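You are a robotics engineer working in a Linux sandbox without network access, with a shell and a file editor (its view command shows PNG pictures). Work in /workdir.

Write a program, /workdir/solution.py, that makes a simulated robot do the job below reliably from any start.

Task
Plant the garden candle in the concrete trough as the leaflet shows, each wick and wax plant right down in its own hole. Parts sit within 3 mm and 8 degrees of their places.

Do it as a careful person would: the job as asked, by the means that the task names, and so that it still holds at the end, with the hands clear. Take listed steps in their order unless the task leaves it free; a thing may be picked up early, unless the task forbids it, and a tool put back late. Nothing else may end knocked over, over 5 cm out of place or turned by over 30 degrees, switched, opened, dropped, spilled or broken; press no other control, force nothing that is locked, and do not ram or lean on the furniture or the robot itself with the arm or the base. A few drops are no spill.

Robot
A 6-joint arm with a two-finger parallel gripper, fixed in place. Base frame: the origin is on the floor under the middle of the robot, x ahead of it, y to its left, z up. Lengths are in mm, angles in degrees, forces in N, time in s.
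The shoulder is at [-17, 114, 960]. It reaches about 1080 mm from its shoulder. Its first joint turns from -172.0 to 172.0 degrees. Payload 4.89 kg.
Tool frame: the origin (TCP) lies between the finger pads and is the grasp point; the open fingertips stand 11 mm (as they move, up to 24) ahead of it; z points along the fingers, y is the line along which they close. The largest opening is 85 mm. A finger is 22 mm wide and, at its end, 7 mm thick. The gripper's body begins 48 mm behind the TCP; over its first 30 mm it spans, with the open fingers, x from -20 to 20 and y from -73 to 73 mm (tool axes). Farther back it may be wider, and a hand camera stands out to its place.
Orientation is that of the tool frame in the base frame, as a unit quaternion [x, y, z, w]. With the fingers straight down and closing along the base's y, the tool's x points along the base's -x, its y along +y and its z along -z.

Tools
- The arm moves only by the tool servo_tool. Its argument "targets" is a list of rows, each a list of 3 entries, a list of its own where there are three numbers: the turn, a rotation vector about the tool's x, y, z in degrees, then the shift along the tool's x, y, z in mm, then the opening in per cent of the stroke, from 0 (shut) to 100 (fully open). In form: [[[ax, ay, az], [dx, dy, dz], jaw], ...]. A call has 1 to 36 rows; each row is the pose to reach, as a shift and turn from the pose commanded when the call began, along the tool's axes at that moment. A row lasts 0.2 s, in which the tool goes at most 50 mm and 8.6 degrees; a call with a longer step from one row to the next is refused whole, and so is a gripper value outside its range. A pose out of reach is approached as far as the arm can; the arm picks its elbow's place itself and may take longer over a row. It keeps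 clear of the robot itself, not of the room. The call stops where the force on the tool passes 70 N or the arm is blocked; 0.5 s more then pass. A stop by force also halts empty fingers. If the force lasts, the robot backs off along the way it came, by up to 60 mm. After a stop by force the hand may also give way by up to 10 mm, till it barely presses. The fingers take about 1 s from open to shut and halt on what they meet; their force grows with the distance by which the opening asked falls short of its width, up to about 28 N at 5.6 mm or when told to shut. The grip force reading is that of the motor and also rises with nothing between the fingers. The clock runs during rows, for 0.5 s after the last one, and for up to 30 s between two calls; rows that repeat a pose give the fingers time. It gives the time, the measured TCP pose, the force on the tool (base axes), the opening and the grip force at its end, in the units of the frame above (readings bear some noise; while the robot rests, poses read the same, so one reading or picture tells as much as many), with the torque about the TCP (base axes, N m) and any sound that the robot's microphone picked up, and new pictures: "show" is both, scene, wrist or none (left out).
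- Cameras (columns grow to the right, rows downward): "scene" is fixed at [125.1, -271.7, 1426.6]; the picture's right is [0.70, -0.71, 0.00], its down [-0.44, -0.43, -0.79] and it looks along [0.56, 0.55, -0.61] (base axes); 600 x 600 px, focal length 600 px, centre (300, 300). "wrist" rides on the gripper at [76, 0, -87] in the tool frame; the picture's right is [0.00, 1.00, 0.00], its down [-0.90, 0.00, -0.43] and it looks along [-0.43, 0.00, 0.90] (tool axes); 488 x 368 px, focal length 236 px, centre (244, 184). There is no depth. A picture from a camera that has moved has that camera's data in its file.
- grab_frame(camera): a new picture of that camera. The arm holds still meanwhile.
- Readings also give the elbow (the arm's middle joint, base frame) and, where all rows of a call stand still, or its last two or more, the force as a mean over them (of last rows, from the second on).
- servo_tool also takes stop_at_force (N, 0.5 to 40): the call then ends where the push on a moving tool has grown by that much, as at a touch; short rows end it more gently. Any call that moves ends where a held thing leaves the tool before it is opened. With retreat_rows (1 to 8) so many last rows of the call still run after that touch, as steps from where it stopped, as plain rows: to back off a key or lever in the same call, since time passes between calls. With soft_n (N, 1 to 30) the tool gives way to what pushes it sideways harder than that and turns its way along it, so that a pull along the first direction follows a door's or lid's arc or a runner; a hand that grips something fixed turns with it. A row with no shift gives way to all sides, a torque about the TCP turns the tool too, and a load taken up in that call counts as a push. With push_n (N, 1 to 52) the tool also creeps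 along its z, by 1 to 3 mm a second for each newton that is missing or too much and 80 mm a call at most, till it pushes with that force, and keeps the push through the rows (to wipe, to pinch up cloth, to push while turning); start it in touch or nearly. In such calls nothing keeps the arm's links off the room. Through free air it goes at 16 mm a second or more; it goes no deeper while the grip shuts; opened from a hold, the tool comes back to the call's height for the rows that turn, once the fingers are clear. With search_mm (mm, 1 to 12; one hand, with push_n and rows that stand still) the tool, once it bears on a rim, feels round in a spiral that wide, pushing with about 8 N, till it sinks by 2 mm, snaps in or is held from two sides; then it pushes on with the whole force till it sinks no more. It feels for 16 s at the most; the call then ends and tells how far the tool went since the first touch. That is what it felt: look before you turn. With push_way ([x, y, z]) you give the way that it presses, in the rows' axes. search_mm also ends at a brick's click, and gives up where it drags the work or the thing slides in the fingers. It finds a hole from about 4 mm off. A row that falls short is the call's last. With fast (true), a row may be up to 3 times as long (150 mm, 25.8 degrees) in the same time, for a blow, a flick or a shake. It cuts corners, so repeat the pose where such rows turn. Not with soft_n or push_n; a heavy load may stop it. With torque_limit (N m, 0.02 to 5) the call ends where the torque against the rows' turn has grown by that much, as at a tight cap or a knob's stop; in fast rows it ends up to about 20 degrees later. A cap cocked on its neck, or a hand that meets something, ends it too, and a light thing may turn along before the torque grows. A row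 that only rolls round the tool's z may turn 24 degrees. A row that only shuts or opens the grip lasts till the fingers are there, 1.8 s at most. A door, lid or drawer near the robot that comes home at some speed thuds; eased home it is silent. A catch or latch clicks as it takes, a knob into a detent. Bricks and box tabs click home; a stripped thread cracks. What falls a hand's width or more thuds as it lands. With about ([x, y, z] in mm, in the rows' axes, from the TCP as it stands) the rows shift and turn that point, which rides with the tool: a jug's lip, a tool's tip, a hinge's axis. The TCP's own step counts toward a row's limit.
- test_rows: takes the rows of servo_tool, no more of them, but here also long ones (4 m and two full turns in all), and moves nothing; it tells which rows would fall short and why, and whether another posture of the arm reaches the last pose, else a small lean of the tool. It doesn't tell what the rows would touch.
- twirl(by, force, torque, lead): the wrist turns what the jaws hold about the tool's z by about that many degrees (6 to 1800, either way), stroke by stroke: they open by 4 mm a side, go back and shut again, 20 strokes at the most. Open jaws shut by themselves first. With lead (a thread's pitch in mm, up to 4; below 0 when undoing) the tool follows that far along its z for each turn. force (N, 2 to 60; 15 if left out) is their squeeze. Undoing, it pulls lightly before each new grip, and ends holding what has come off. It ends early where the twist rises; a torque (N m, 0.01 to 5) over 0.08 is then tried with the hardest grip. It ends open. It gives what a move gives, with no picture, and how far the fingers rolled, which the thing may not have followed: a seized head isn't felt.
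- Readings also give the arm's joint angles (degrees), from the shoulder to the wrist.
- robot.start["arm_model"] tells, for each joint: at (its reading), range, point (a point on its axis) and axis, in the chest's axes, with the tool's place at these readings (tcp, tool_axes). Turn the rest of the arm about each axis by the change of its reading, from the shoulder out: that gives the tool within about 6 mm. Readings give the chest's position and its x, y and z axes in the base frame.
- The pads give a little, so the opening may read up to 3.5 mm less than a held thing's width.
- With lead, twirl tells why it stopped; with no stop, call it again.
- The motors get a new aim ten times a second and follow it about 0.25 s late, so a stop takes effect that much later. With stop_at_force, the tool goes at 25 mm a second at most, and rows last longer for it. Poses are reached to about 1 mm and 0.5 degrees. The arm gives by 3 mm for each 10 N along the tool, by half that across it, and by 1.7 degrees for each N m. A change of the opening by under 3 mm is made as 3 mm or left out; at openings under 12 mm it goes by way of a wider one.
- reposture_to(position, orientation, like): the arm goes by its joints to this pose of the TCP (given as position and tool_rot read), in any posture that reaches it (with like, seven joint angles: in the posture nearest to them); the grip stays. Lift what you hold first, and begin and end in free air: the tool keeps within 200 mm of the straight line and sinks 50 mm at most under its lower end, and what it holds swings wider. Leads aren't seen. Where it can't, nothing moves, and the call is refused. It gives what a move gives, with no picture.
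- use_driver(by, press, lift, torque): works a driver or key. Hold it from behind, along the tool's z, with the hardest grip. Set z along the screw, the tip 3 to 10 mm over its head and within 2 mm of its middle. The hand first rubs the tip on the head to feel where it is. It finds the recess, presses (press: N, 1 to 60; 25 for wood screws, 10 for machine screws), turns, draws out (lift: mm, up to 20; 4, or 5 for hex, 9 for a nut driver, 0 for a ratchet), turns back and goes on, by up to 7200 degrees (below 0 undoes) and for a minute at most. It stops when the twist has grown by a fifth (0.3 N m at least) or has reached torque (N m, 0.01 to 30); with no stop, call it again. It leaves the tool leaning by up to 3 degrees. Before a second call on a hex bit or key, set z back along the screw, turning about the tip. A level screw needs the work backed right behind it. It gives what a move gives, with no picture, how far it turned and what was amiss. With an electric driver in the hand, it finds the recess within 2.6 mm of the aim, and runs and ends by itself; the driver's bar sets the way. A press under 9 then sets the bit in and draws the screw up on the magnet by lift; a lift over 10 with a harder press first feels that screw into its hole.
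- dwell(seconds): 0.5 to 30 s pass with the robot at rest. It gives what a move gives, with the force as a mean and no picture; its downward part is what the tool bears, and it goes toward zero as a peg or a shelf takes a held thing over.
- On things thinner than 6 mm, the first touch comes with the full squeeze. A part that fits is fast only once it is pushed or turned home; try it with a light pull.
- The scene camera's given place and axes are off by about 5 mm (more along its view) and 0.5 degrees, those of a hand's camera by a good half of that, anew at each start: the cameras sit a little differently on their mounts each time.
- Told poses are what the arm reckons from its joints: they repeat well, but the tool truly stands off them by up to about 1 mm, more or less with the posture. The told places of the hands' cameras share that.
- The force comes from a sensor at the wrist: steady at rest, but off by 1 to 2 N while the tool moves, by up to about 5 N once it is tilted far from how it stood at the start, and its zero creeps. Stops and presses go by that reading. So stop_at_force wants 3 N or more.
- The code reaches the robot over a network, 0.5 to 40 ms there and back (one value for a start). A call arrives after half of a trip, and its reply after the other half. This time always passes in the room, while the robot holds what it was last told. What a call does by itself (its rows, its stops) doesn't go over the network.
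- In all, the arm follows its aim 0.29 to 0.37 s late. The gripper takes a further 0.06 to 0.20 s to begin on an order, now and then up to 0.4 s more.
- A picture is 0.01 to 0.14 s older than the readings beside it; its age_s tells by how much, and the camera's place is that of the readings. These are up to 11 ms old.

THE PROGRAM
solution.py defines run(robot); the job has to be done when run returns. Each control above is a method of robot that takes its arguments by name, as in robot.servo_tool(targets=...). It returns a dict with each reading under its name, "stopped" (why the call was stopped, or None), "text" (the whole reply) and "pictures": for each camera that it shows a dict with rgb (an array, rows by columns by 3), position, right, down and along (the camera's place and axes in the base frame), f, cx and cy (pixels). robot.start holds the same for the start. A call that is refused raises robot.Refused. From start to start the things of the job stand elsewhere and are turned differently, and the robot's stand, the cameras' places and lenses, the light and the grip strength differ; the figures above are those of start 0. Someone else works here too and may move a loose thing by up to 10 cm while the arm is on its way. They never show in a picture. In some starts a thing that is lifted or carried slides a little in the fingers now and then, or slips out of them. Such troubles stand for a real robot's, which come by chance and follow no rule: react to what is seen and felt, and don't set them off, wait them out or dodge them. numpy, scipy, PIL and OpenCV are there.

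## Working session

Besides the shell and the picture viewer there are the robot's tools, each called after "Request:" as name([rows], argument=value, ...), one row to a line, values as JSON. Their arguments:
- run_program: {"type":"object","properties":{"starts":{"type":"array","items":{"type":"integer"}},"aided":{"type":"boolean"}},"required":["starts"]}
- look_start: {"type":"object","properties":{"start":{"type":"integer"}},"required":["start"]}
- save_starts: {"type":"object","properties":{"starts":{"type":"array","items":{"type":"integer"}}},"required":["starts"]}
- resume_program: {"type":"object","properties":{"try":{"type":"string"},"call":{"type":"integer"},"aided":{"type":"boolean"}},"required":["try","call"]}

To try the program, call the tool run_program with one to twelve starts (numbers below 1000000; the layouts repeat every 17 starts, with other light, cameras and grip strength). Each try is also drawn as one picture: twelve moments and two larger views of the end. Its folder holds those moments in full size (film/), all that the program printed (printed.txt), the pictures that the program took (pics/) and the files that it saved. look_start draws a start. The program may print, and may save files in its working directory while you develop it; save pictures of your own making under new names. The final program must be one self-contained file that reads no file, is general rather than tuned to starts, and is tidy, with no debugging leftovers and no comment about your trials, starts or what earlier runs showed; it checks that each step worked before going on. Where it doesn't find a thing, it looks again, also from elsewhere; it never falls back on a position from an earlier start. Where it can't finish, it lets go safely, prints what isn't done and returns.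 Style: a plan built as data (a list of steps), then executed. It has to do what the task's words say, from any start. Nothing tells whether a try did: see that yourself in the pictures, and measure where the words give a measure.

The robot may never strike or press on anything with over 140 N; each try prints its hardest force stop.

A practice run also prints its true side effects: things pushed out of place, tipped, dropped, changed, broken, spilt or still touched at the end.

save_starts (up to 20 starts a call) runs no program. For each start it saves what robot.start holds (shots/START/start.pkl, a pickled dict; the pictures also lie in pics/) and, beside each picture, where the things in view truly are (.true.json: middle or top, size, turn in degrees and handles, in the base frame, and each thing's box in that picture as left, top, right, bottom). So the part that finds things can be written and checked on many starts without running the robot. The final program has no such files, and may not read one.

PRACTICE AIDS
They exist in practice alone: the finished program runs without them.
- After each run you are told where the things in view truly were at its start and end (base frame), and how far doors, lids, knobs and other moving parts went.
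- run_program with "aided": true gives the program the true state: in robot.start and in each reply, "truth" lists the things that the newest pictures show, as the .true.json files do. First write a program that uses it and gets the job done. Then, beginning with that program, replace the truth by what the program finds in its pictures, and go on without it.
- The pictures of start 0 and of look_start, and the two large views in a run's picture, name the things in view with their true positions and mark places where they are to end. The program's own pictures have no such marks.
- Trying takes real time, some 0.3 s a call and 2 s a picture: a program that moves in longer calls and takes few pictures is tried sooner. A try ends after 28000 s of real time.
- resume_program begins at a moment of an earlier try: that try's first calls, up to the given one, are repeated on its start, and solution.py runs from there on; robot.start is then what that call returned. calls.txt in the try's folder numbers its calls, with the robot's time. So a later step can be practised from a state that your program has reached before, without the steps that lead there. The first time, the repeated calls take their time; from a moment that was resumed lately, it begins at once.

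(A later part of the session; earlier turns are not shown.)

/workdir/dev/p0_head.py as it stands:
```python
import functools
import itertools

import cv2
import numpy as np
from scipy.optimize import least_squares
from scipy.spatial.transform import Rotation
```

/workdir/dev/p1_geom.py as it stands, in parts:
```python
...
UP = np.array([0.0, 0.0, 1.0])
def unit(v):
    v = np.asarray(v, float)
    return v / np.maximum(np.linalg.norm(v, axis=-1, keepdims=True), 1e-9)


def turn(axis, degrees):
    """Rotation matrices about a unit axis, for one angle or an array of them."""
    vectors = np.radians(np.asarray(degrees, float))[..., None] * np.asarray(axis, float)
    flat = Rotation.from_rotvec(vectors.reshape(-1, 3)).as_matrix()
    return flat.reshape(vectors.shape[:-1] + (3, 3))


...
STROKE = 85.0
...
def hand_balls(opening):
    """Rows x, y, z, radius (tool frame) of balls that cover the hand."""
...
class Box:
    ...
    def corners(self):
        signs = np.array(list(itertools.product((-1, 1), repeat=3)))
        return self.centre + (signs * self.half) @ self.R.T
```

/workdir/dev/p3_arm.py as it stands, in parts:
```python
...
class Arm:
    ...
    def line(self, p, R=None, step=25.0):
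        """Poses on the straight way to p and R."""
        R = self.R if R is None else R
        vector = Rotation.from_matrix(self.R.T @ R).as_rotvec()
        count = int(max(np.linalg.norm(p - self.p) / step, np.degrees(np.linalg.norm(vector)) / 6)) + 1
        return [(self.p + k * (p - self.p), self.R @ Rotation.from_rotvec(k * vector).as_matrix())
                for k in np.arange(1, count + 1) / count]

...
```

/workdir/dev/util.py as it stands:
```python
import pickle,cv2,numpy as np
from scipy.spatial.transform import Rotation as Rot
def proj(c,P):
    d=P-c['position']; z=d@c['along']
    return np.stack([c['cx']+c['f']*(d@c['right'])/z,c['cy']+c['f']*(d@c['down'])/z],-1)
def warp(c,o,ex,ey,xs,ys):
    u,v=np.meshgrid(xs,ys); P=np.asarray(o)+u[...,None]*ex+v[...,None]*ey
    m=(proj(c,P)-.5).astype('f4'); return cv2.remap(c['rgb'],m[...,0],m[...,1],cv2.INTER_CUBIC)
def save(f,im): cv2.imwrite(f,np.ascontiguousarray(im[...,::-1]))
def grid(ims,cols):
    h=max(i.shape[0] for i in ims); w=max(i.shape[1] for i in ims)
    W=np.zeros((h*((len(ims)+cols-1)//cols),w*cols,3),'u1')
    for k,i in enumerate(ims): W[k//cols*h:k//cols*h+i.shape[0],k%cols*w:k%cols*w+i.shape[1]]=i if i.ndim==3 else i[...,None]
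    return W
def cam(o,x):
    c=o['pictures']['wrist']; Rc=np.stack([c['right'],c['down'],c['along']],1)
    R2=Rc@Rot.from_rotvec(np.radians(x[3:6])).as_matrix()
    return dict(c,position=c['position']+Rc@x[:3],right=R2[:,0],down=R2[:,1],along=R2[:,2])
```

View /tmp/a.png

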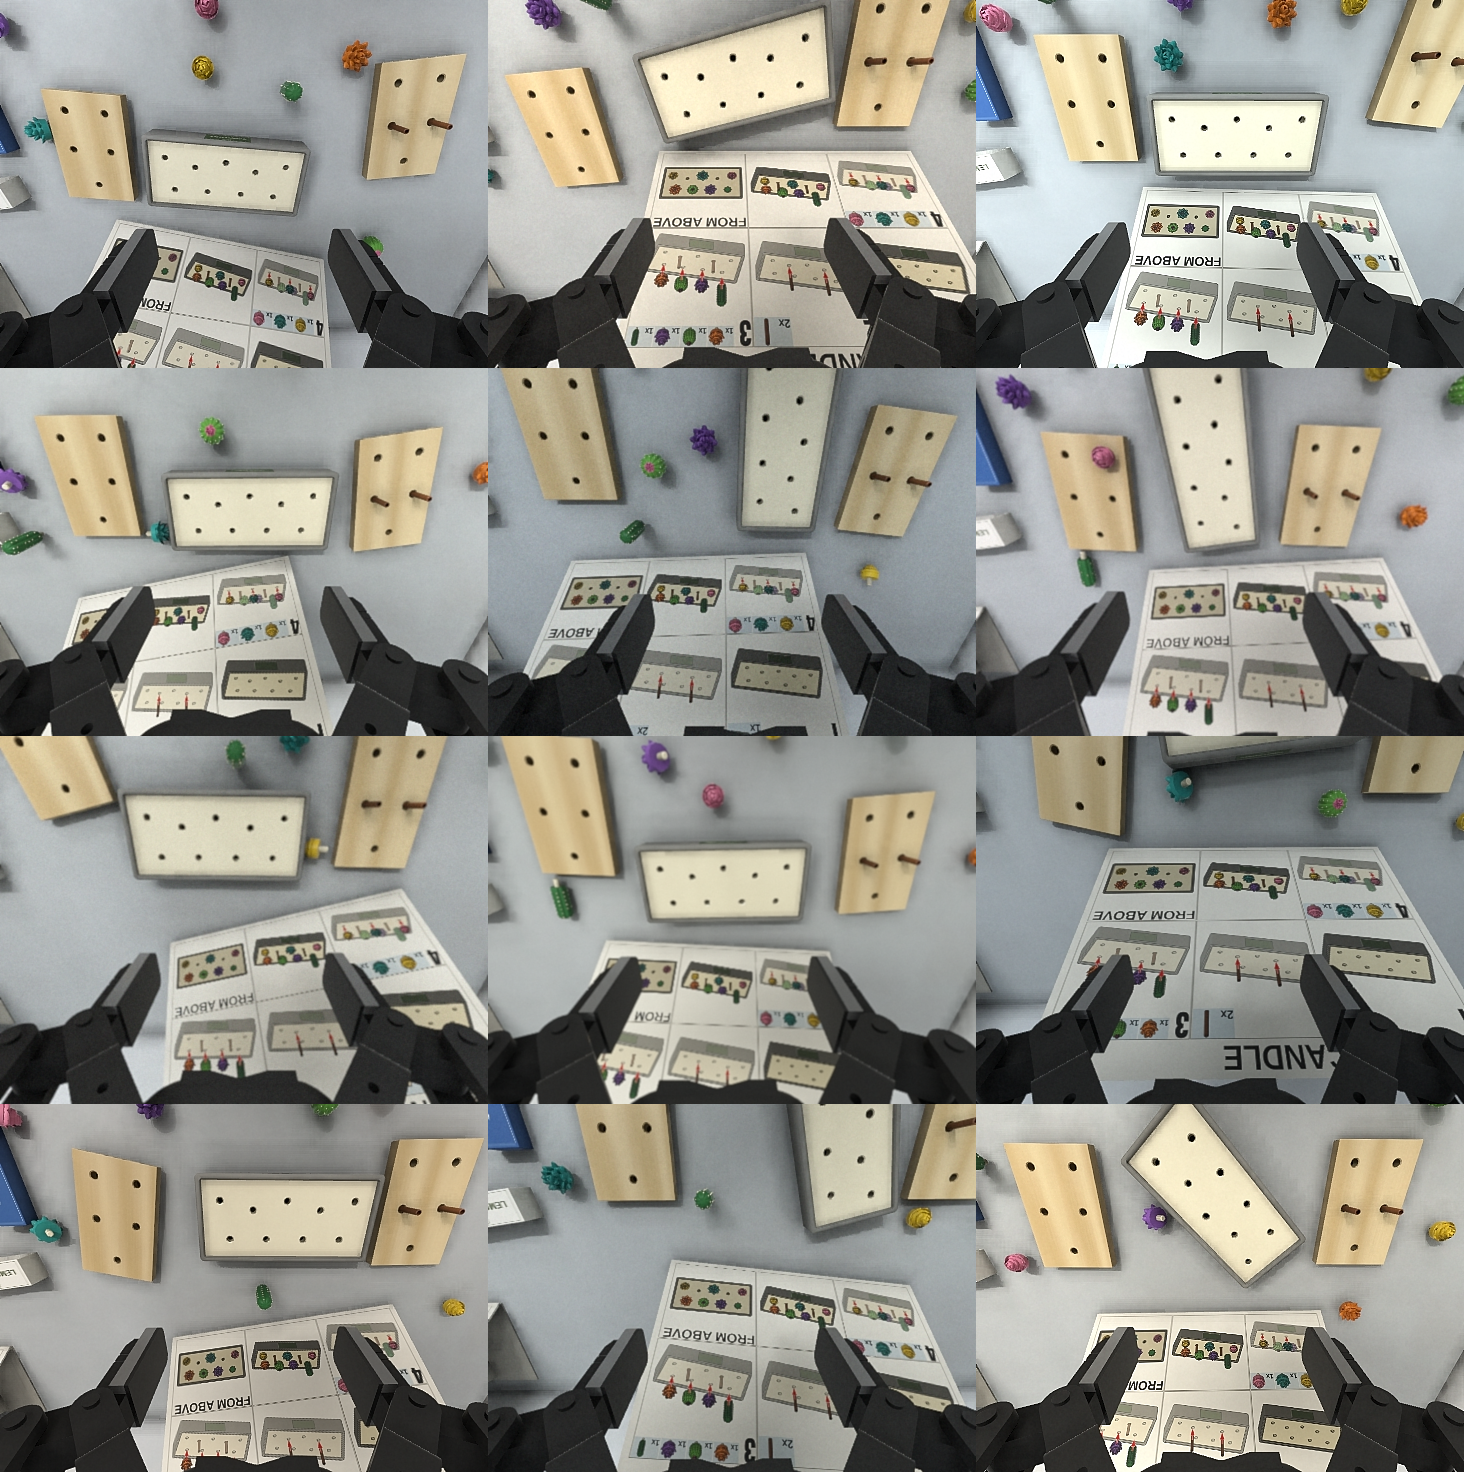

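```bash
cd /workdir && cat > dev/t_col2.py <<'E'
import sys; sys.path.insert(0,'dev')
from util import *
exec(open('dev/p0_head.py').read()+open('dev/p1_geom.py').read())
np.set_printoptions(linewidth=200,suppress=True,precision=2)
S=[0,2,3,7,8,9,10,11,12,13,15,16]
def gains(V):
    X=[]
    for c in V:
        u,v=np.meshgrid(np.arange(0,488,4),np.arange(0,220,4))
        d=c['along']+((u+.5-c['cx'])/c['f'])[...,None]*c['right']+((v+.5-c['cy'])/c['f'])[...,None]*c['down']
        P=c['position']+d*((740-c['position'][2])/d[...,2])[...,None]
        I=cv2.blur(c['rgb'].astype('f4'),(5,5))[v,u]
        m=(P[...,0]>560)&(P[...,1]<690)&(I.min(2)>.8*I.max(2))&(I.max(2)>90)&(I.max(2)<235)
        X.append(I[m])
    X=np.concatenate(X); return 1/np.median(X/X[:,1:2],0)
ims=[]; stats={}
for s in S:
    L=pickle.load(open(f'runs/008_start{s}/log.pkl','rb'))
    O=[o for o in L if o['pictures'] and 'wrist' in o['pictures']]; V=[o['pictures']['wrist'] for o in O]
    g=gains(V[1:7])
    for k in (5,):
        I=cv2.GaussianBlur(V[k]['rgb'].astype('f4'),(0,0),1)*g
        w=(I[...,0]+I[...,1]-2*I[...,2])/(I[...,0]+I[...,1]+2*I[...,2]+1)
        ims.append(cv2.applyColorMap(np.clip((w+.02)*255/.14,0,255).astype('u1'),cv2.COLORMAP_TURBO)[...,::-1])
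    for o,c in zip(O,V):
        hsv=cv2.cvtColor(cv2.GaussianBlur(c['rgb'].astype('f4'),(0,0),.7)*g.astype('f4'),cv2.COLOR_RGB2HSV)
        for t in o.get('truth') or []:
            if 'centre' not in t: continue
            P=np.array(t['centre']); n=t['name']
            big=t['size'][0]>60 or t['size'][1]>60
            if big: P[2]=t['foot_top_z'][1]
            if 'wick' in n: P[2]+=10
            z=(P-c['position'])@c['along']; px=proj(c,P); r=(12 if big else t['size'][0]*.33)*c['f']/z
            if z<50 or not(20<px[0]<468 and 20<px[1]<205): continue
            m=np.zeros((368,488),'u1'); cv2.circle(m,tuple((px-.5).round().astype(int)),int(r),1,-1)
            stats.setdefault(n,{}).setdefault(s,[]).append(hsv[m>0])
save('/tmp/a.png',grid(ims,3))
for n,d in stats.items():
    X=np.concatenate([np.concatenate(v) for v in d.values()]); h=X[:,0]; 
    if 'pink' in n or 'rose m' in n.lower(): h=(h+180)%360+180
    med=np.array([np.median(np.concatenate(v),0) for v in d.values()])
    print(n[:22].ljust(22),'h',np.percentile(h,[3,10,50,90,97]).round(0),'s',np.percentile(X[:,1],[3,10,50,90,97]),'v',np.percentile(X[:,2],[3,50,97]).round(0),'| med h',med[:,0].min().round(),med[:,0].max().round(),'s',med[:,1].min().round(2),med[:,1].max().round(2))
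E
python dev/t_col2.py
```

```text
Traceback (most recent call last):
  File "/workdir/dev/t_col2.py", line 30, in <module>
    big=t['size'][0]>60 or t['size'][1]>60
        ~^^^^^^^^
KeyError: 'size'
```

View /tmp/a.png

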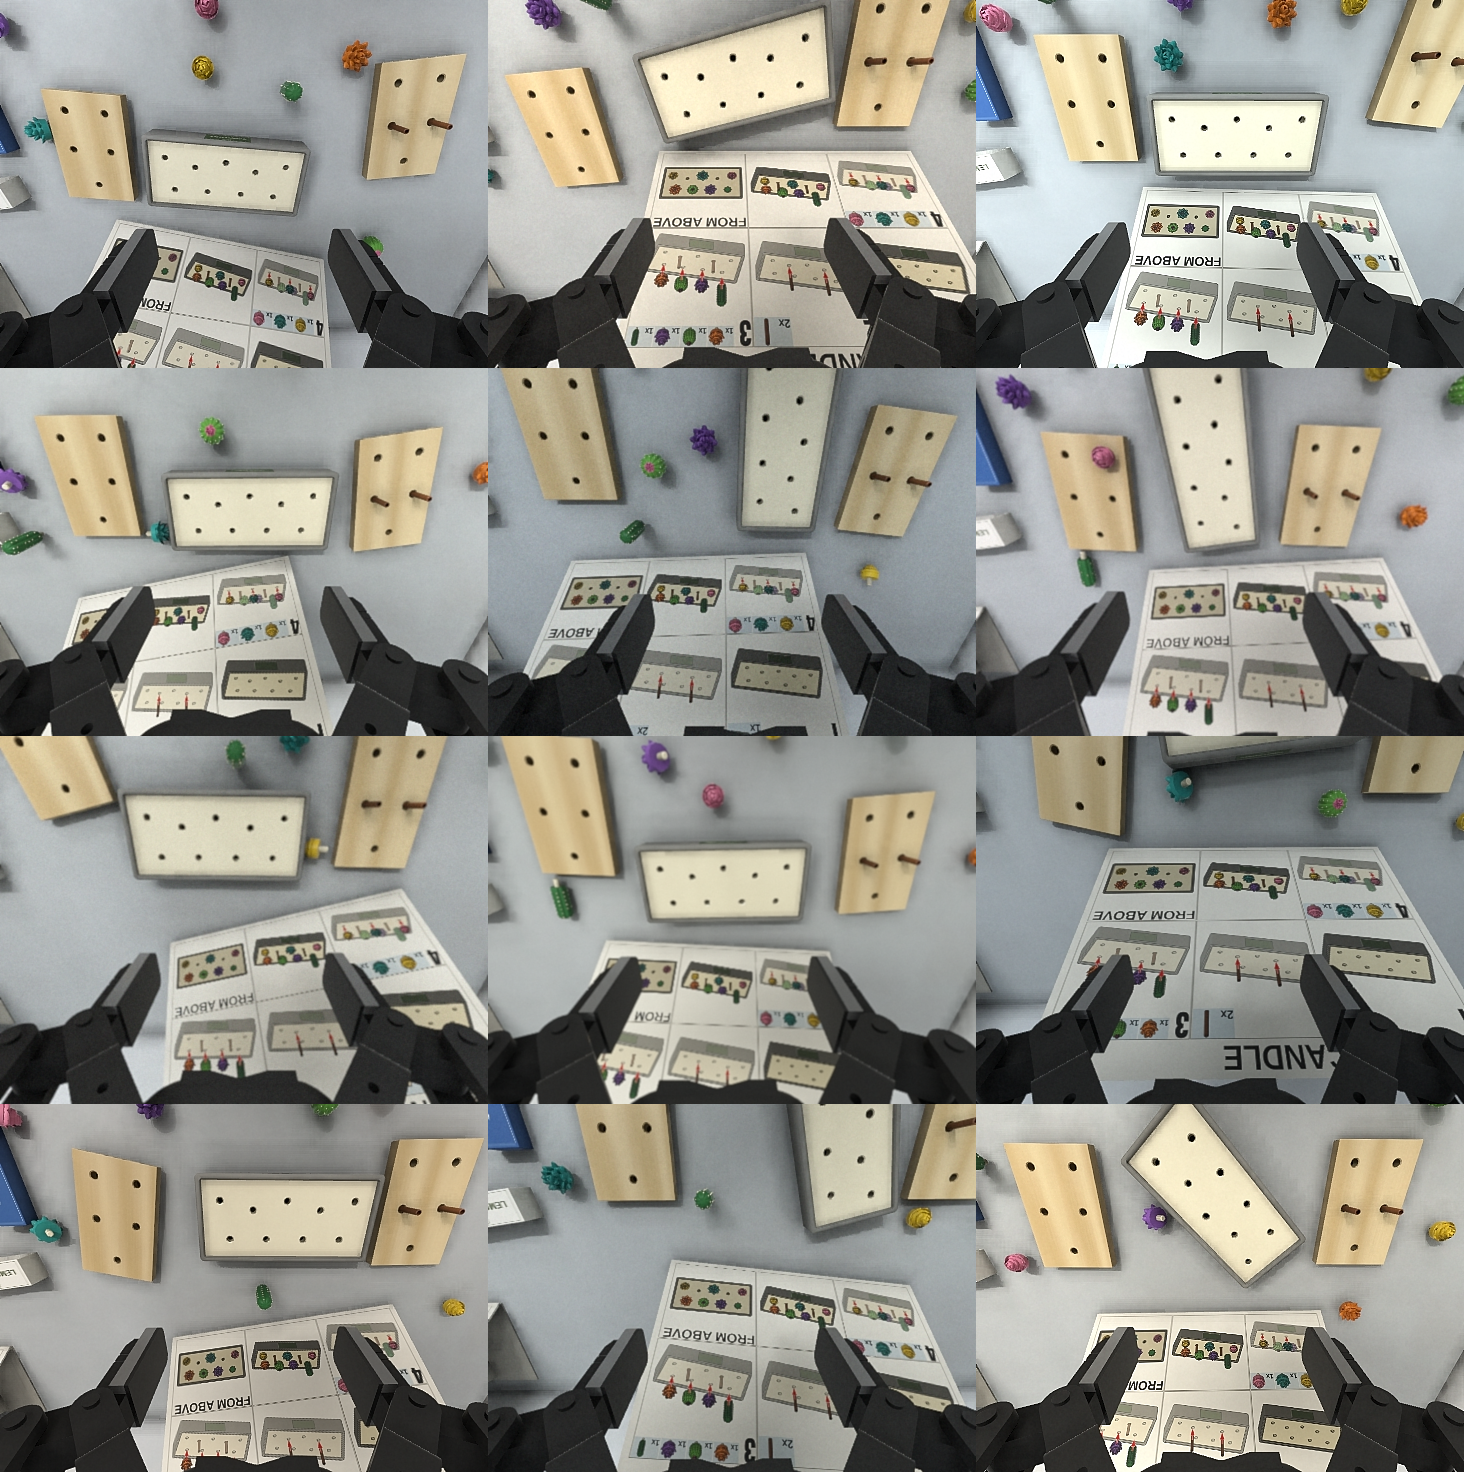

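```bash
cd /workdir && sed -i "s/if 'centre' not in t: continue/if 'size' not in t: continue/; s#save('/tmp/a.png',grid(ims,3))#save('/tmp/a.png',cv2.resize(grid(ims,3),None,fx=.75,fy=.75,interpolation=cv2.INTER_AREA))#" dev/t_col2.py && python dev/t_col2.py
```

```text
purple wax rosette     h [ 30.  42. 273. 276. 306.] s [0.09 0.16 0.46 0.51 0.55] v [ 59. 111. 190.] | med h 271.0 274.0 s 0.44 0.5
pink wax bloom         h [340. 341. 343. 353. 388.] s [0.19 0.31 0.42 0.49 0.52] v [ 76. 144. 215.] | med h 341.0 344.0 s 0.41 0.46
tall wax cactus        h [100. 113. 127. 130. 131.] s [0.21 0.29 0.43 0.48 0.5 ] v [ 50.  79. 126.] | med h 122.0 129.0 s 0.38 0.46
orange wax rosette     h [22. 23. 24. 26. 26.] s [0.62 0.7  0.79 0.86 0.9 ] v [ 79. 140. 207.] | med h 24.0 25.0 s 0.75 0.81
yellow wax bloom       h [41. 43. 45. 47. 47.] s [0.18 0.55 0.76 0.85 0.92] v [ 78. 142. 206.] | med h 45.0 46.0 s 0.69 0.79
wooden tube wick       h [22. 23. 25. 35. 37.] s [0.31 0.35 0.57 0.61 0.62] v [ 63.  98. 173.] | med h 24.0 32.0 s 0.38 0.6
plant board            h [24. 34. 37. 39. 39.] s [0.29 0.3  0.34 0.38 0.6 ] v [ 83. 183. 241.] | med h 37.0 38.0 s 0.33 0.37
concrete candle trough h [33. 40. 42. 44. 46.] s [0.1  0.13 0.16 0.17 0.17] v [193. 230. 269.] | med h 36.0 43.0 s 0.12 0.17
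teal wax rosette       h [ 42.  97. 175. 177. 178.] s [0.09 0.16 0.59 0.68 0.75] v [ 44.  91. 173.] | med h 174.0 177.0 s 0.57 0.64
blue taper box         h [207. 217. 218. 220. 223.] s [0.02 0.11 0.48 0.59 0.59] v [111. 157. 235.] | med h 218.0 219.0 s 0.37 0.51
white votive box       h [26. 31. 38. 61. 79.] s [0.03 0.05 0.07 0.09 0.22] v [ 70. 200. 257.] | med h 21.0 49.0 s 0.04 0.07
pink melt box          h [338. 339. 345. 357. 365.] s [0.2  0.22 0.27 0.31 0.32] v [152. 240. 262.] | med h 342.0 346.0 s 0.24 0.31
round wax cactus       h [ 56.  94.  99. 101. 341.] s [0.31 0.4  0.54 0.58 0.59] v [ 67. 124. 177.] | med h 97.0 100.0 s 0.46 0.56
```

View /tmp/a.png

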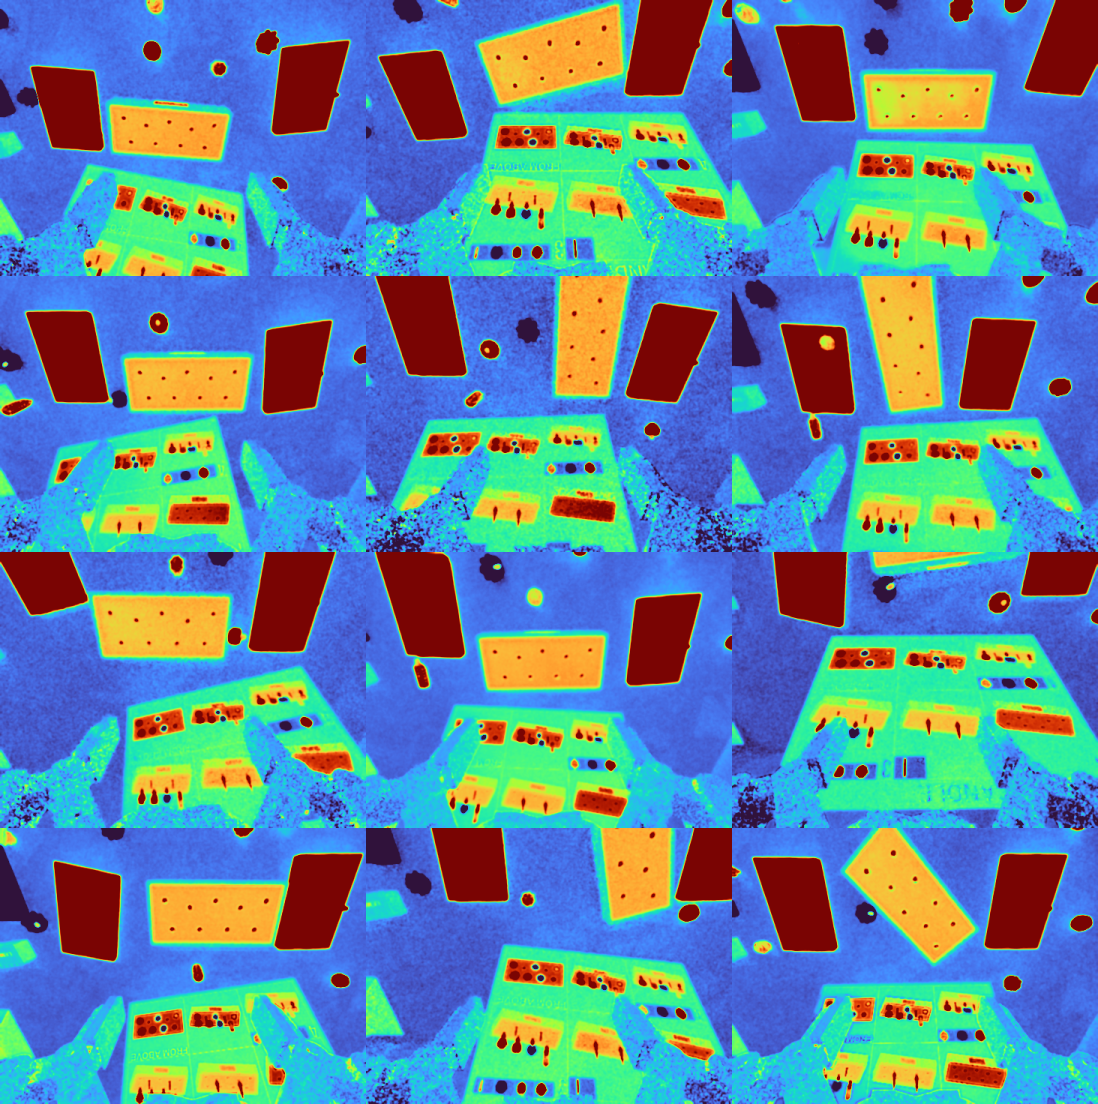

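```bash
cd /workdir && cat > dev/p2_view.py <<'E'


# ---------------------------------------------------------------- pictures

TABLE = 740.0

# Hue, half-width of hue, least and most saturation, with the table top as grey.
COLOURS = {
    "paper": (40, 45, 0.038, 0.115), "wax": (42, 25, 0.095, 0.235), "stem": (42, 40, 0.06, 0.26),
    "wood": (37, 7, 0.22, 0.5), "blue": (218, 15, 0.25, 1), "rose": (345, 18, 0.14, 0.4),
    "brown": (23, 7.5, 0.36, 0.68), "dark green": (130, 16, 0.2, 1), "light green": (98, 15, 0.25, 1),
    "purple": (273, 28, 0.2, 1), "orange": (22, 10, 0.55, 1), "pink": (342, 17, 0.22, 1),
    "teal": (175, 20, 0.25, 1), "yellow": (47, 9, 0.5, 1),
}
PLANT_COLOURS = ("dark green", "light green", "purple", "orange", "pink", "teal", "yellow")


class Camera:
    """What has been learnt about the hand's camera: its colour cast and its seat."""

    def __init__(self):
        self.gains = np.ones(3, "f4")
        self.mount = np.zeros(6)

    def balance(self, views):
        """Takes the commonest pale colour at table height as grey."""
        x, y = np.meshgrid(np.arange(560, 900, 8), np.arange(-150, 690, 8))
        points = np.stack([x, y, np.full(x.shape, TABLE)], -1)
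        found = []
        for view in views:
            rgb, seen = view.sample(cv2.blur(view.rgb, (5, 5)), points)
            low, high = rgb.min(-1), rgb.max(-1)
            found.append(rgb[(seen > 0.9) & (low > 0.75 * high) & (high > 60) & (high < 240)])
        ratios = np.concatenate(found)
        ratios = ratios / ratios[:, 1:2]
        grey = np.percentile(ratios, [[30], [50], [70]], axis=0)[:, 0].diagonal()
        for _ in range(5):
            grey = ratios[np.linalg.norm(ratios - grey, axis=1) < 0.025].mean(0)
        self.gains = (1 / grey).astype("f4")


class View:
    """One picture of the hand's camera."""

    def __init__(self, reply, camera):
        picture = reply["pictures"]["wrist"]
        self.camera, self.time = camera, reply["clock"]
        self.rgb = picture["rgb"].astype("f4")
        self.f, self.middle = picture["f"], np.array([picture["cx"], picture["cy"]]) - 0.5
        self.told_at = np.array(picture["position"], float)
        self.told_axes = np.stack([picture["right"], picture["down"], picture["along"]], 1)
        self.seat(np.zeros(6))
        self.free = self.beside_hand(reply)
        self.seat(camera.mount)
        self.layers = {}

    def seat(self, mount):
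        self.at = self.told_at + self.told_axes @ mount[:3]
        self.axes = self.told_axes @ Rotation.from_rotvec(mount[3:], degrees=True).as_matrix()

    def beside_hand(self, reply):
        """1 where the picture shows something other than the hand."""
        balls = hand_balls(round(min(reply["width"], STROKE)))
        R = Rotation.from_quat(reply["tool_rot"]).as_matrix()
        pixels, depths = self.project(reply["position"] + balls[:, :3] @ R.T)
        free = np.ones(self.rgb.shape[:2], "f4")
        for pixel, depth, radius in zip(pixels, depths, balls[:, 3]):
            if depth > 30:
                cv2.circle(free, tuple(int(c) for c in pixel), int((radius + 3) * self.f / depth), 0, -1)
        return free

    def project(self, points):
        local = (points - self.at) @ self.axes
        depth = np.maximum(local[..., 2], 1.0)
        return self.middle + self.f * local[..., :2] / depth[..., None], depth

    def rays(self, pixels):
        flat = (np.asarray(pixels, float) - self.middle) / self.f
        return unit(flat @ self.axes[:, :2].T + self.axes[:, 2])

    def sample(self, image, points):
        """An image's values at a 2D array of points, and whether each point is in view."""
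        pixels = np.clip(self.project(points)[0], -9, 9999).astype("f4")
        return [cv2.remap(source, pixels, None, cv2.INTER_LINEAR) for source in (image, self.free)]

    @functools.cached_property
    def hsv(self):
        return cv2.cvtColor(cv2.GaussianBlur(self.rgb, (0, 0), 0.7) * self.camera.gains, cv2.COLOR_RGB2HSV)

    def layer(self, *colours):
        """1 where the picture has one of these colours."""
        if colours not in self.layers:
            hue, saturation, value = np.moveaxis(self.hsv, -1, 0)
            mask = np.zeros(hue.shape, bool)
            for colour in colours:
                middle, half, least, most = COLOURS[colour]
                mask |= ((np.abs((hue - middle + 180) % 360 - 180) < half) & (value > 22)
                         & (saturation > least) & (saturation <= most))
                if colour in ("paper", "wax", "stem"):
                    mask |= self.rgb.min(-1) > 225 if self.rgb.max() > 253 else False
            self.layers[colours] = mask
        return self.layers[colours].astype("f4")
E
cat > dev/p4_fix.py <<'E'


# ---------------------------------------------------------------- things that stand about

class Fixture:
    """A thing of known size with a rectangular face of one colour.

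    top is the height of that face. Seen from outside a side, the colour ends at height near.
    """

    YAWS = np.arange(0, 180, 6)
    OPEN_BACK = False

    def __init__(self, name, colour, size, top, near=TABLE):
        self.name, self.colour, self.top, self.near = name, colour, top, near
        self.half = np.array(size) / 2
        self.pose = None

    def place(self, local, pose=None):
        """From the thing's own frame to the base frame."""
        x, y, yaw = self.pose if pose is None else pose
        return np.asarray(local, float) @ turn(UP, yaw).T + [x, y, 0]

    def block(self, centre, half):
        return Box(self.place(centre), turn(UP, self.pose[2]), half)

    def solids(self):
        return [self.block([0, 0, (TABLE + self.top) / 2], [*self.half, (self.top - TABLE) / 2])]

    def outline(self, eye):
        """Points on the face's border as seen from eye, and the way outward (own frame)."""
        points, normals = [], []
        for k, sign in itertools.product((0, 1), (-1, 1)):
            normal, along = sign * np.eye(3)[k], np.eye(3)[1 - k]
            z = self.near if eye @ normal > self.half[k] else self.top
            for t in np.linspace(-0.85, 0.85, int(self.half[1 - k] / 7)):
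                points.append(normal * self.half[k] + t * self.half[1 - k] * along + z * UP)
                normals.append(normal)
        return np.array(points), np.array(normals)

    def guesses(self, views, low, high, count):
        """Poses at which a rectangle of the thing's size fits the colour best."""
        cell = 4.0
        x, y = np.meshgrid(np.arange(low[0], high[0], cell), np.arange(low[1], high[1], cell))
        points = np.stack([x, y, np.full(x.shape, self.top)], -1)
        total, weight = np.zeros((2,) + x.shape, "f4")
        for view in views:
            value, seen = view.sample(view.layer(self.colour), points)
            seen *= 1 - view.sample(view.layer(*self.hidden_by()), points)[0]
            total += seen * (2 * value - 1)
            weight += seen
        vote = total / np.maximum(weight, 1)
        reach = int(np.linalg.norm(self.half + 16) / cell)
        offsets = np.stack(np.meshgrid(*[cell * np.arange(-reach, reach + 1)] * 2), -1)
        scores = []
        for yaw in self.YAWS:
            local = offsets @ turn(UP, yaw)[:2, :2]
            out = (np.abs(local) - self.half).max(-1)
            inside, ring = out < 0, (out > 2) & (out < 14)
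            if self.OPEN_BACK:
                ring &= local[..., 1] < self.half[1]
            kernel = (inside / inside.sum() - ring / ring.sum()).astype("f4") / 2
            scores.append(cv2.filter2D(vote, -1, kernel, borderType=cv2.BORDER_CONSTANT))
        best, yaws = np.max(scores, 0), self.YAWS[np.argmax(scores, 0)]
        for _ in range(count):
            k = np.unravel_index(best.argmax(), best.shape)
            if best[k] < 0.2:
                return
            yield np.array([x[k], y[k], yaws[k]], float)
            best[np.hypot(x - x[k], y - y[k]) < 0.8 * self.half.max()] = 0

    def hidden_by(self):
        return PLANT_COLOURS if self.colour in ("wax", "wood") else ()

    def edges(self, views, pose, span):
        """Points on the border, the way outward and how far out the colour really ends."""
        steps = np.linspace(-span, span, 25)
        rows, looked = [], 0
        for view in views:
            R = turn(UP, pose[2])
            points, normals = self.outline((view.at - [*pose[:2], 0]) @ R)
            points, normals = self.place(points, pose), normals @ R.T
            lines = points[:, None] + steps[:, None] * normals[:, None]
            value, seen = view.sample(view.layer(self.colour), lines)
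            seen = (seen - view.sample(view.layer(*self.hidden_by()), lines)[0]).min(1) > 0.9
            good = seen & (value[:, :3].mean(1) > 0.8) & (value[:, -3:].mean(1) < 0.2)
            rows.append(np.c_[points, normals, span * (2 * value.mean(1) - 1)][good])
            looked += seen.sum()
        return np.concatenate(rows), looked

    def refine(self, views, pose):
        """The pose that fits the edges, the share of them that is found, and their number."""
        for span in (14, 10, 7):
            rows, looked = self.edges(views, pose, span)
            arms, normals, offsets = rows[:, :2] - pose[:2], rows[:, 3:5], rows[:, 6]
            A = np.c_[normals, np.radians(arms[:, 0] * normals[:, 1] - arms[:, 1] * normals[:, 0])]
            fit = least_squares(lambda d: np.r_[A @ d - offsets, 0.3 * d], np.zeros(3), loss="soft_l1")
            pose = pose + fit.x
        fitting = np.sum(np.abs(fit.fun[:-3]) < 3.5)
        return pose, fitting / max(looked, 1), fitting

    def locate(self, views, low, high, others=()):
        """Searches a region for the thing; false if it isn't there."""
        found = [self.refine(views, pose) for pose in self.guesses(views, low, high, 3 + len(others))]
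        found = [(share * count, pose) for pose, share, count in found if share > 0.35 and count > 12
                 and all(np.linalg.norm(pose[:2] - other.pose[:2]) > self.half.max() for other in others)]
        if found:
            self.pose = max(found, key=lambda item: item[0])[1]
        return bool(found)


class Leaflet(Fixture):
    """A card that leans back; it is found by the blank strip along its foot."""

    YAWS = np.arange(-135, -44, 3)
    OPEN_BACK = True
    HEIGHT = 292.0
    LEAN = turn([1.0, 0, 0], -25)

    def __init__(self, name):
        super().__init__(name, "paper", (420, 28), TABLE)

    def on_face(self, x, up, behind=0.0):
        return np.array([0, -self.half[1], TABLE]) + self.LEAN @ [x, behind, up]

    def outline(self, eye):
        points = [self.on_face(x, 0) for x in np.linspace(-200, 200, 21)]
        normals = [(0, -1, 0)] * len(points)
        for side, up in itertools.product((-1, 1), range(20, 200, 20)):
            points.append(self.on_face(side * self.half[0], up))
            normals.append((side, 0, 0))
        return np.array(points), np.array(normals, float)

    def solids(self):
        centre = self.place(self.on_face(0, self.HEIGHT / 2, 30))
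        return [Box(centre, turn(UP, self.pose[2]) @ self.LEAN, [self.half[0] + 3, 33, self.HEIGHT / 2 + 5])]
E
cat > dev/t_fix.py <<'E'
import sys,time; sys.path.insert(0,'dev')
from util import *
exec(''.join(open(f'dev/{f}.py').read() for f in ('p0_head','p1_geom','p2_view','p4_fix')))
np.set_printoptions(linewidth=200,suppress=True,precision=1)
S=[int(a) for a in sys.argv[1:]] or [0,2,3,7,8,9,10,11,12,13,15,16]
ims=[]
for s in S:
    L=pickle.load(open(f'runs/008_start{s}/log.pkl','rb')); C=Camera()
    O=[o for o in L if o.get('tag')=='survey' and o['pictures']]; V=[View(o,C) for o in O]; C.balance(V)
    T=[t for o in O for t in o['truth'] if 'size' in t]
    t0=time.time(); F=[]; out=[]
    for f in [Fixture('trough','wax',(238,108),781,786),Fixture('board','wood',(112,176),760),Fixture('board','wood',(112,176),760),Fixture('blue','blue',(165,48),766),Fixture('pink melt','rose',(105,52),774),Fixture('white','paper',(125,44),780),Leaflet('leaflet'),Leaflet('leaflet')]:
        if f.locate(V,(300,-600),(1150,850),[g for g in F if g.name==f.name]):
            F.append(f); _,sh,n=f.refine(V,f.pose)
            c=[t for t in T if f.name in t['name']]
            if c:
                t=min(c,key=lambda t:np.linalg.norm(t['centre'][:2]-f.pose[:2])); e=np.r_[f.pose[:2]-t['centre'][:2],(f.pose[2]-t['yaw']+90)%180-90]
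            else: e=f.pose
            out.append(f'{f.name[:2]}{e} {sh:.2f}/{n}')
        else: out.append(f.name[:2]+' NONE')
    print(s,round(time.time()-t0,1),' '.join(out))
    im=V[5].rgb.astype('u1').copy(); im[V[5].free==0]//=2
    for f in F:
        for b in f.solids():
            P,d=V[5].project(b.corners())
            for i,j in itertools.combinations(range(8),2):
                if bin(i^j).count('1')==1 and min(d[i],d[j])>20: cv2.line(im,tuple(P[i].round().astype(int)),tuple(P[j].round().astype(int)),(255,0,0),1)
    ims.append(im)
save('/tmp/a.png',grid(ims,3))
E
python dev/t_fix.py
```

```text
0 1.6 tr[2.5 1.6 0.2] 0.71/144 bo[ 1.7  1.6 -0. ] 0.91/128 bo[ 2.7 -0.5  0.5] 0.78/106 bl[ 3.6 -2.3  0.5] 0.91/69 pi[ 2.  -3.6 -0.1] 0.94/33 wh[ 4.3 -2.  -0.8] 0.95/38 le[-73.8  20.6   0.1] 0.77/92 le NONE
2 1.7 tr[-5.1  3.5 -0.1] 0.76/165 bo[-3.   1.8  0.1] 0.91/127 bo[-3.2  4.4 -0.3] 0.84/125 bl[-3.   0.6 -0.4] 0.82/49 pi[-4.4  0.2 -0.2] 1.00/28 wh[-2.   0.7  0.3] 0.83/35 le[-85.9   4.8  -0.4] 0.79/111 le NONE
3 1.6 tr[-0.3 -3.1 -0.2] 0.83/179 bo[ 0.4 -3.7  0.2] 0.87/148 bo[ 1.  -1.9 -0.4] 0.99/125 bl[ 0.9 -4.2 -0.4] 0.94/82 pi[ 0.2 -4.9  0.2] 1.00/40 wh[ 1.5 -5.8  0.4] 0.92/49 le[-78.5  -1.   -0.2] 0.75/94 le[  33.6 -750.6    0.5] 0.82/18
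7 1.6 tr[-1.8 -3.1  0.6] 0.74/151 bo[-1.7 -2.9  0.4] 0.99/146 bo[-1.6 -2.3  0.7] 0.92/134 bl[-1.6 -3.6  0.1] 0.97/67 pi[-19.6  -2.1  -0.6] 0.69/20 wh[-1.6 -3.8 -0.2] 0.98/44 le[-81.2 -20.8   0.2] 0.83/102 le[ -15.8 -629.   -13.1] 1.00/13
8 1.6 tr[2.4 2.7 0.1] 0.74/155 bo[3.2 3.  0.4] 0.95/146 bo[3.5 1.2 0.1] 0.94/123 bl[ 2.3 -0.3 -0.2] 0.82/50 pi[ 1.5 -0.9  0.4] 1.00/29 wh[ 2.4 -1.1 -1.7] 0.91/39 le[-77.9  -1.6   0.3] 0.76/97 le NONE
9 1.5 tr[-0.1 -0.4  1.3] 0.53/112 bo[2.3 0.4 0.6] 0.55/90 bo[ 1.6 -2.  -0. ] 0.56/90 bl[ 1.5 -3.9 -0.4] 0.67/58 pi[-0.2 -5.1  0.4] 0.79/31 wh[ 1.8 -5.6  1.5] 0.66/35 le[-79.6  -4.9  -0.3] 0.70/91 le[  20.5 -765.6   -4.5] 0.67/14
10 1.5 tr[-2.2 -1.5  0.6] 0.76/163 bo[-2.1 -0.1 -0.2] 0.94/150 bo[-1.8 -0.5  0.1] 1.00/110 bl[-1.3 -1.   0.2] 0.83/50 pi[-2.3  0.3 -0.5] 1.00/28 wh NONE le[-83.5 -18.7  -0.3] 0.81/111 le NONE
11 1.4 tr[-0.4 -4.3 -0. ] 0.72/147 bo[ 3.2 -3.8  0.6] 0.98/131 bo[ 0.6 -1.8  0.6] 0.92/135 bl[ 3.1 -5.5  0.4] 0.99/68 pi[ 2.5 -5.5 -0.3] 1.00/33 wh[ 3.7 -5.9 -1. ] 0.98/43 le[-79.9   1.3   0.5] 0.72/93 le NONE
12 1.5 tr[-2.1 -3.  -0.6] 0.91/150 bo[-1.  -3.2 -0. ] 1.00/115 bo[-0.8 -3.4 -0.2] 0.88/118 bl[-2.  -4.3 -0.3] 0.94/46 pi[-1.7 -4.4 -0.3] 1.00/20 wh[-0.7 -4.6 -0.5] 0.94/51 le[-83.3  -1.3   0.1] 0.70/108 le[  18.  -718.2    0.8] 0.60/18
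13 1.5 tr[-0.2  2.   0.5] 0.64/136 bo[-0.2  2.5  0.2] 0.90/149 bo[-0.7  3.3 -0.5] 0.85/124 bl[1.5 1.6 0.6] 0.85/74 pi[2.1 0.5 0. ] 1.00/40 wh[ 2.   2.6 -0.1] 0.87/46 le[-78.7  -8.1   0. ] 0.66/84 le[ -20.4 -749.6   -9.7] 0.81/17
15 1.5 tr[ 0.3 -0.4  0.2] 0.76/123 bo[0.5 0.3 0.6] 0.94/116 bo[ 2.  -1.8 -0.4] 0.85/120 bl[ 1.5 -2.8  0.7] 0.92/65 pi[ 2.4 -3.5 -0.6] 1.00/31 wh[ 3.5 -3.3  0.9] 0.90/61 le[-80.2  10.8   0.2] 0.76/106 le[ -22.2 -719.6    7.2] 0.71/22
16 1.6 tr[ 0.4 -0.6  0. ] 0.83/178 bo[1.  0.2 0.2] 0.99/157 bo[ 1.3 -0.6 -0.1] 0.93/140 bl[ 1.  -1.6 -0.4] 0.94/66 pi[ 1.1 -1.5 -0.5] 1.00/33 wh[ 1.2 -1.8 -0.5] 0.98/44 le[-79.5  -3.7   0.3] 0.84/108 le NONE
```

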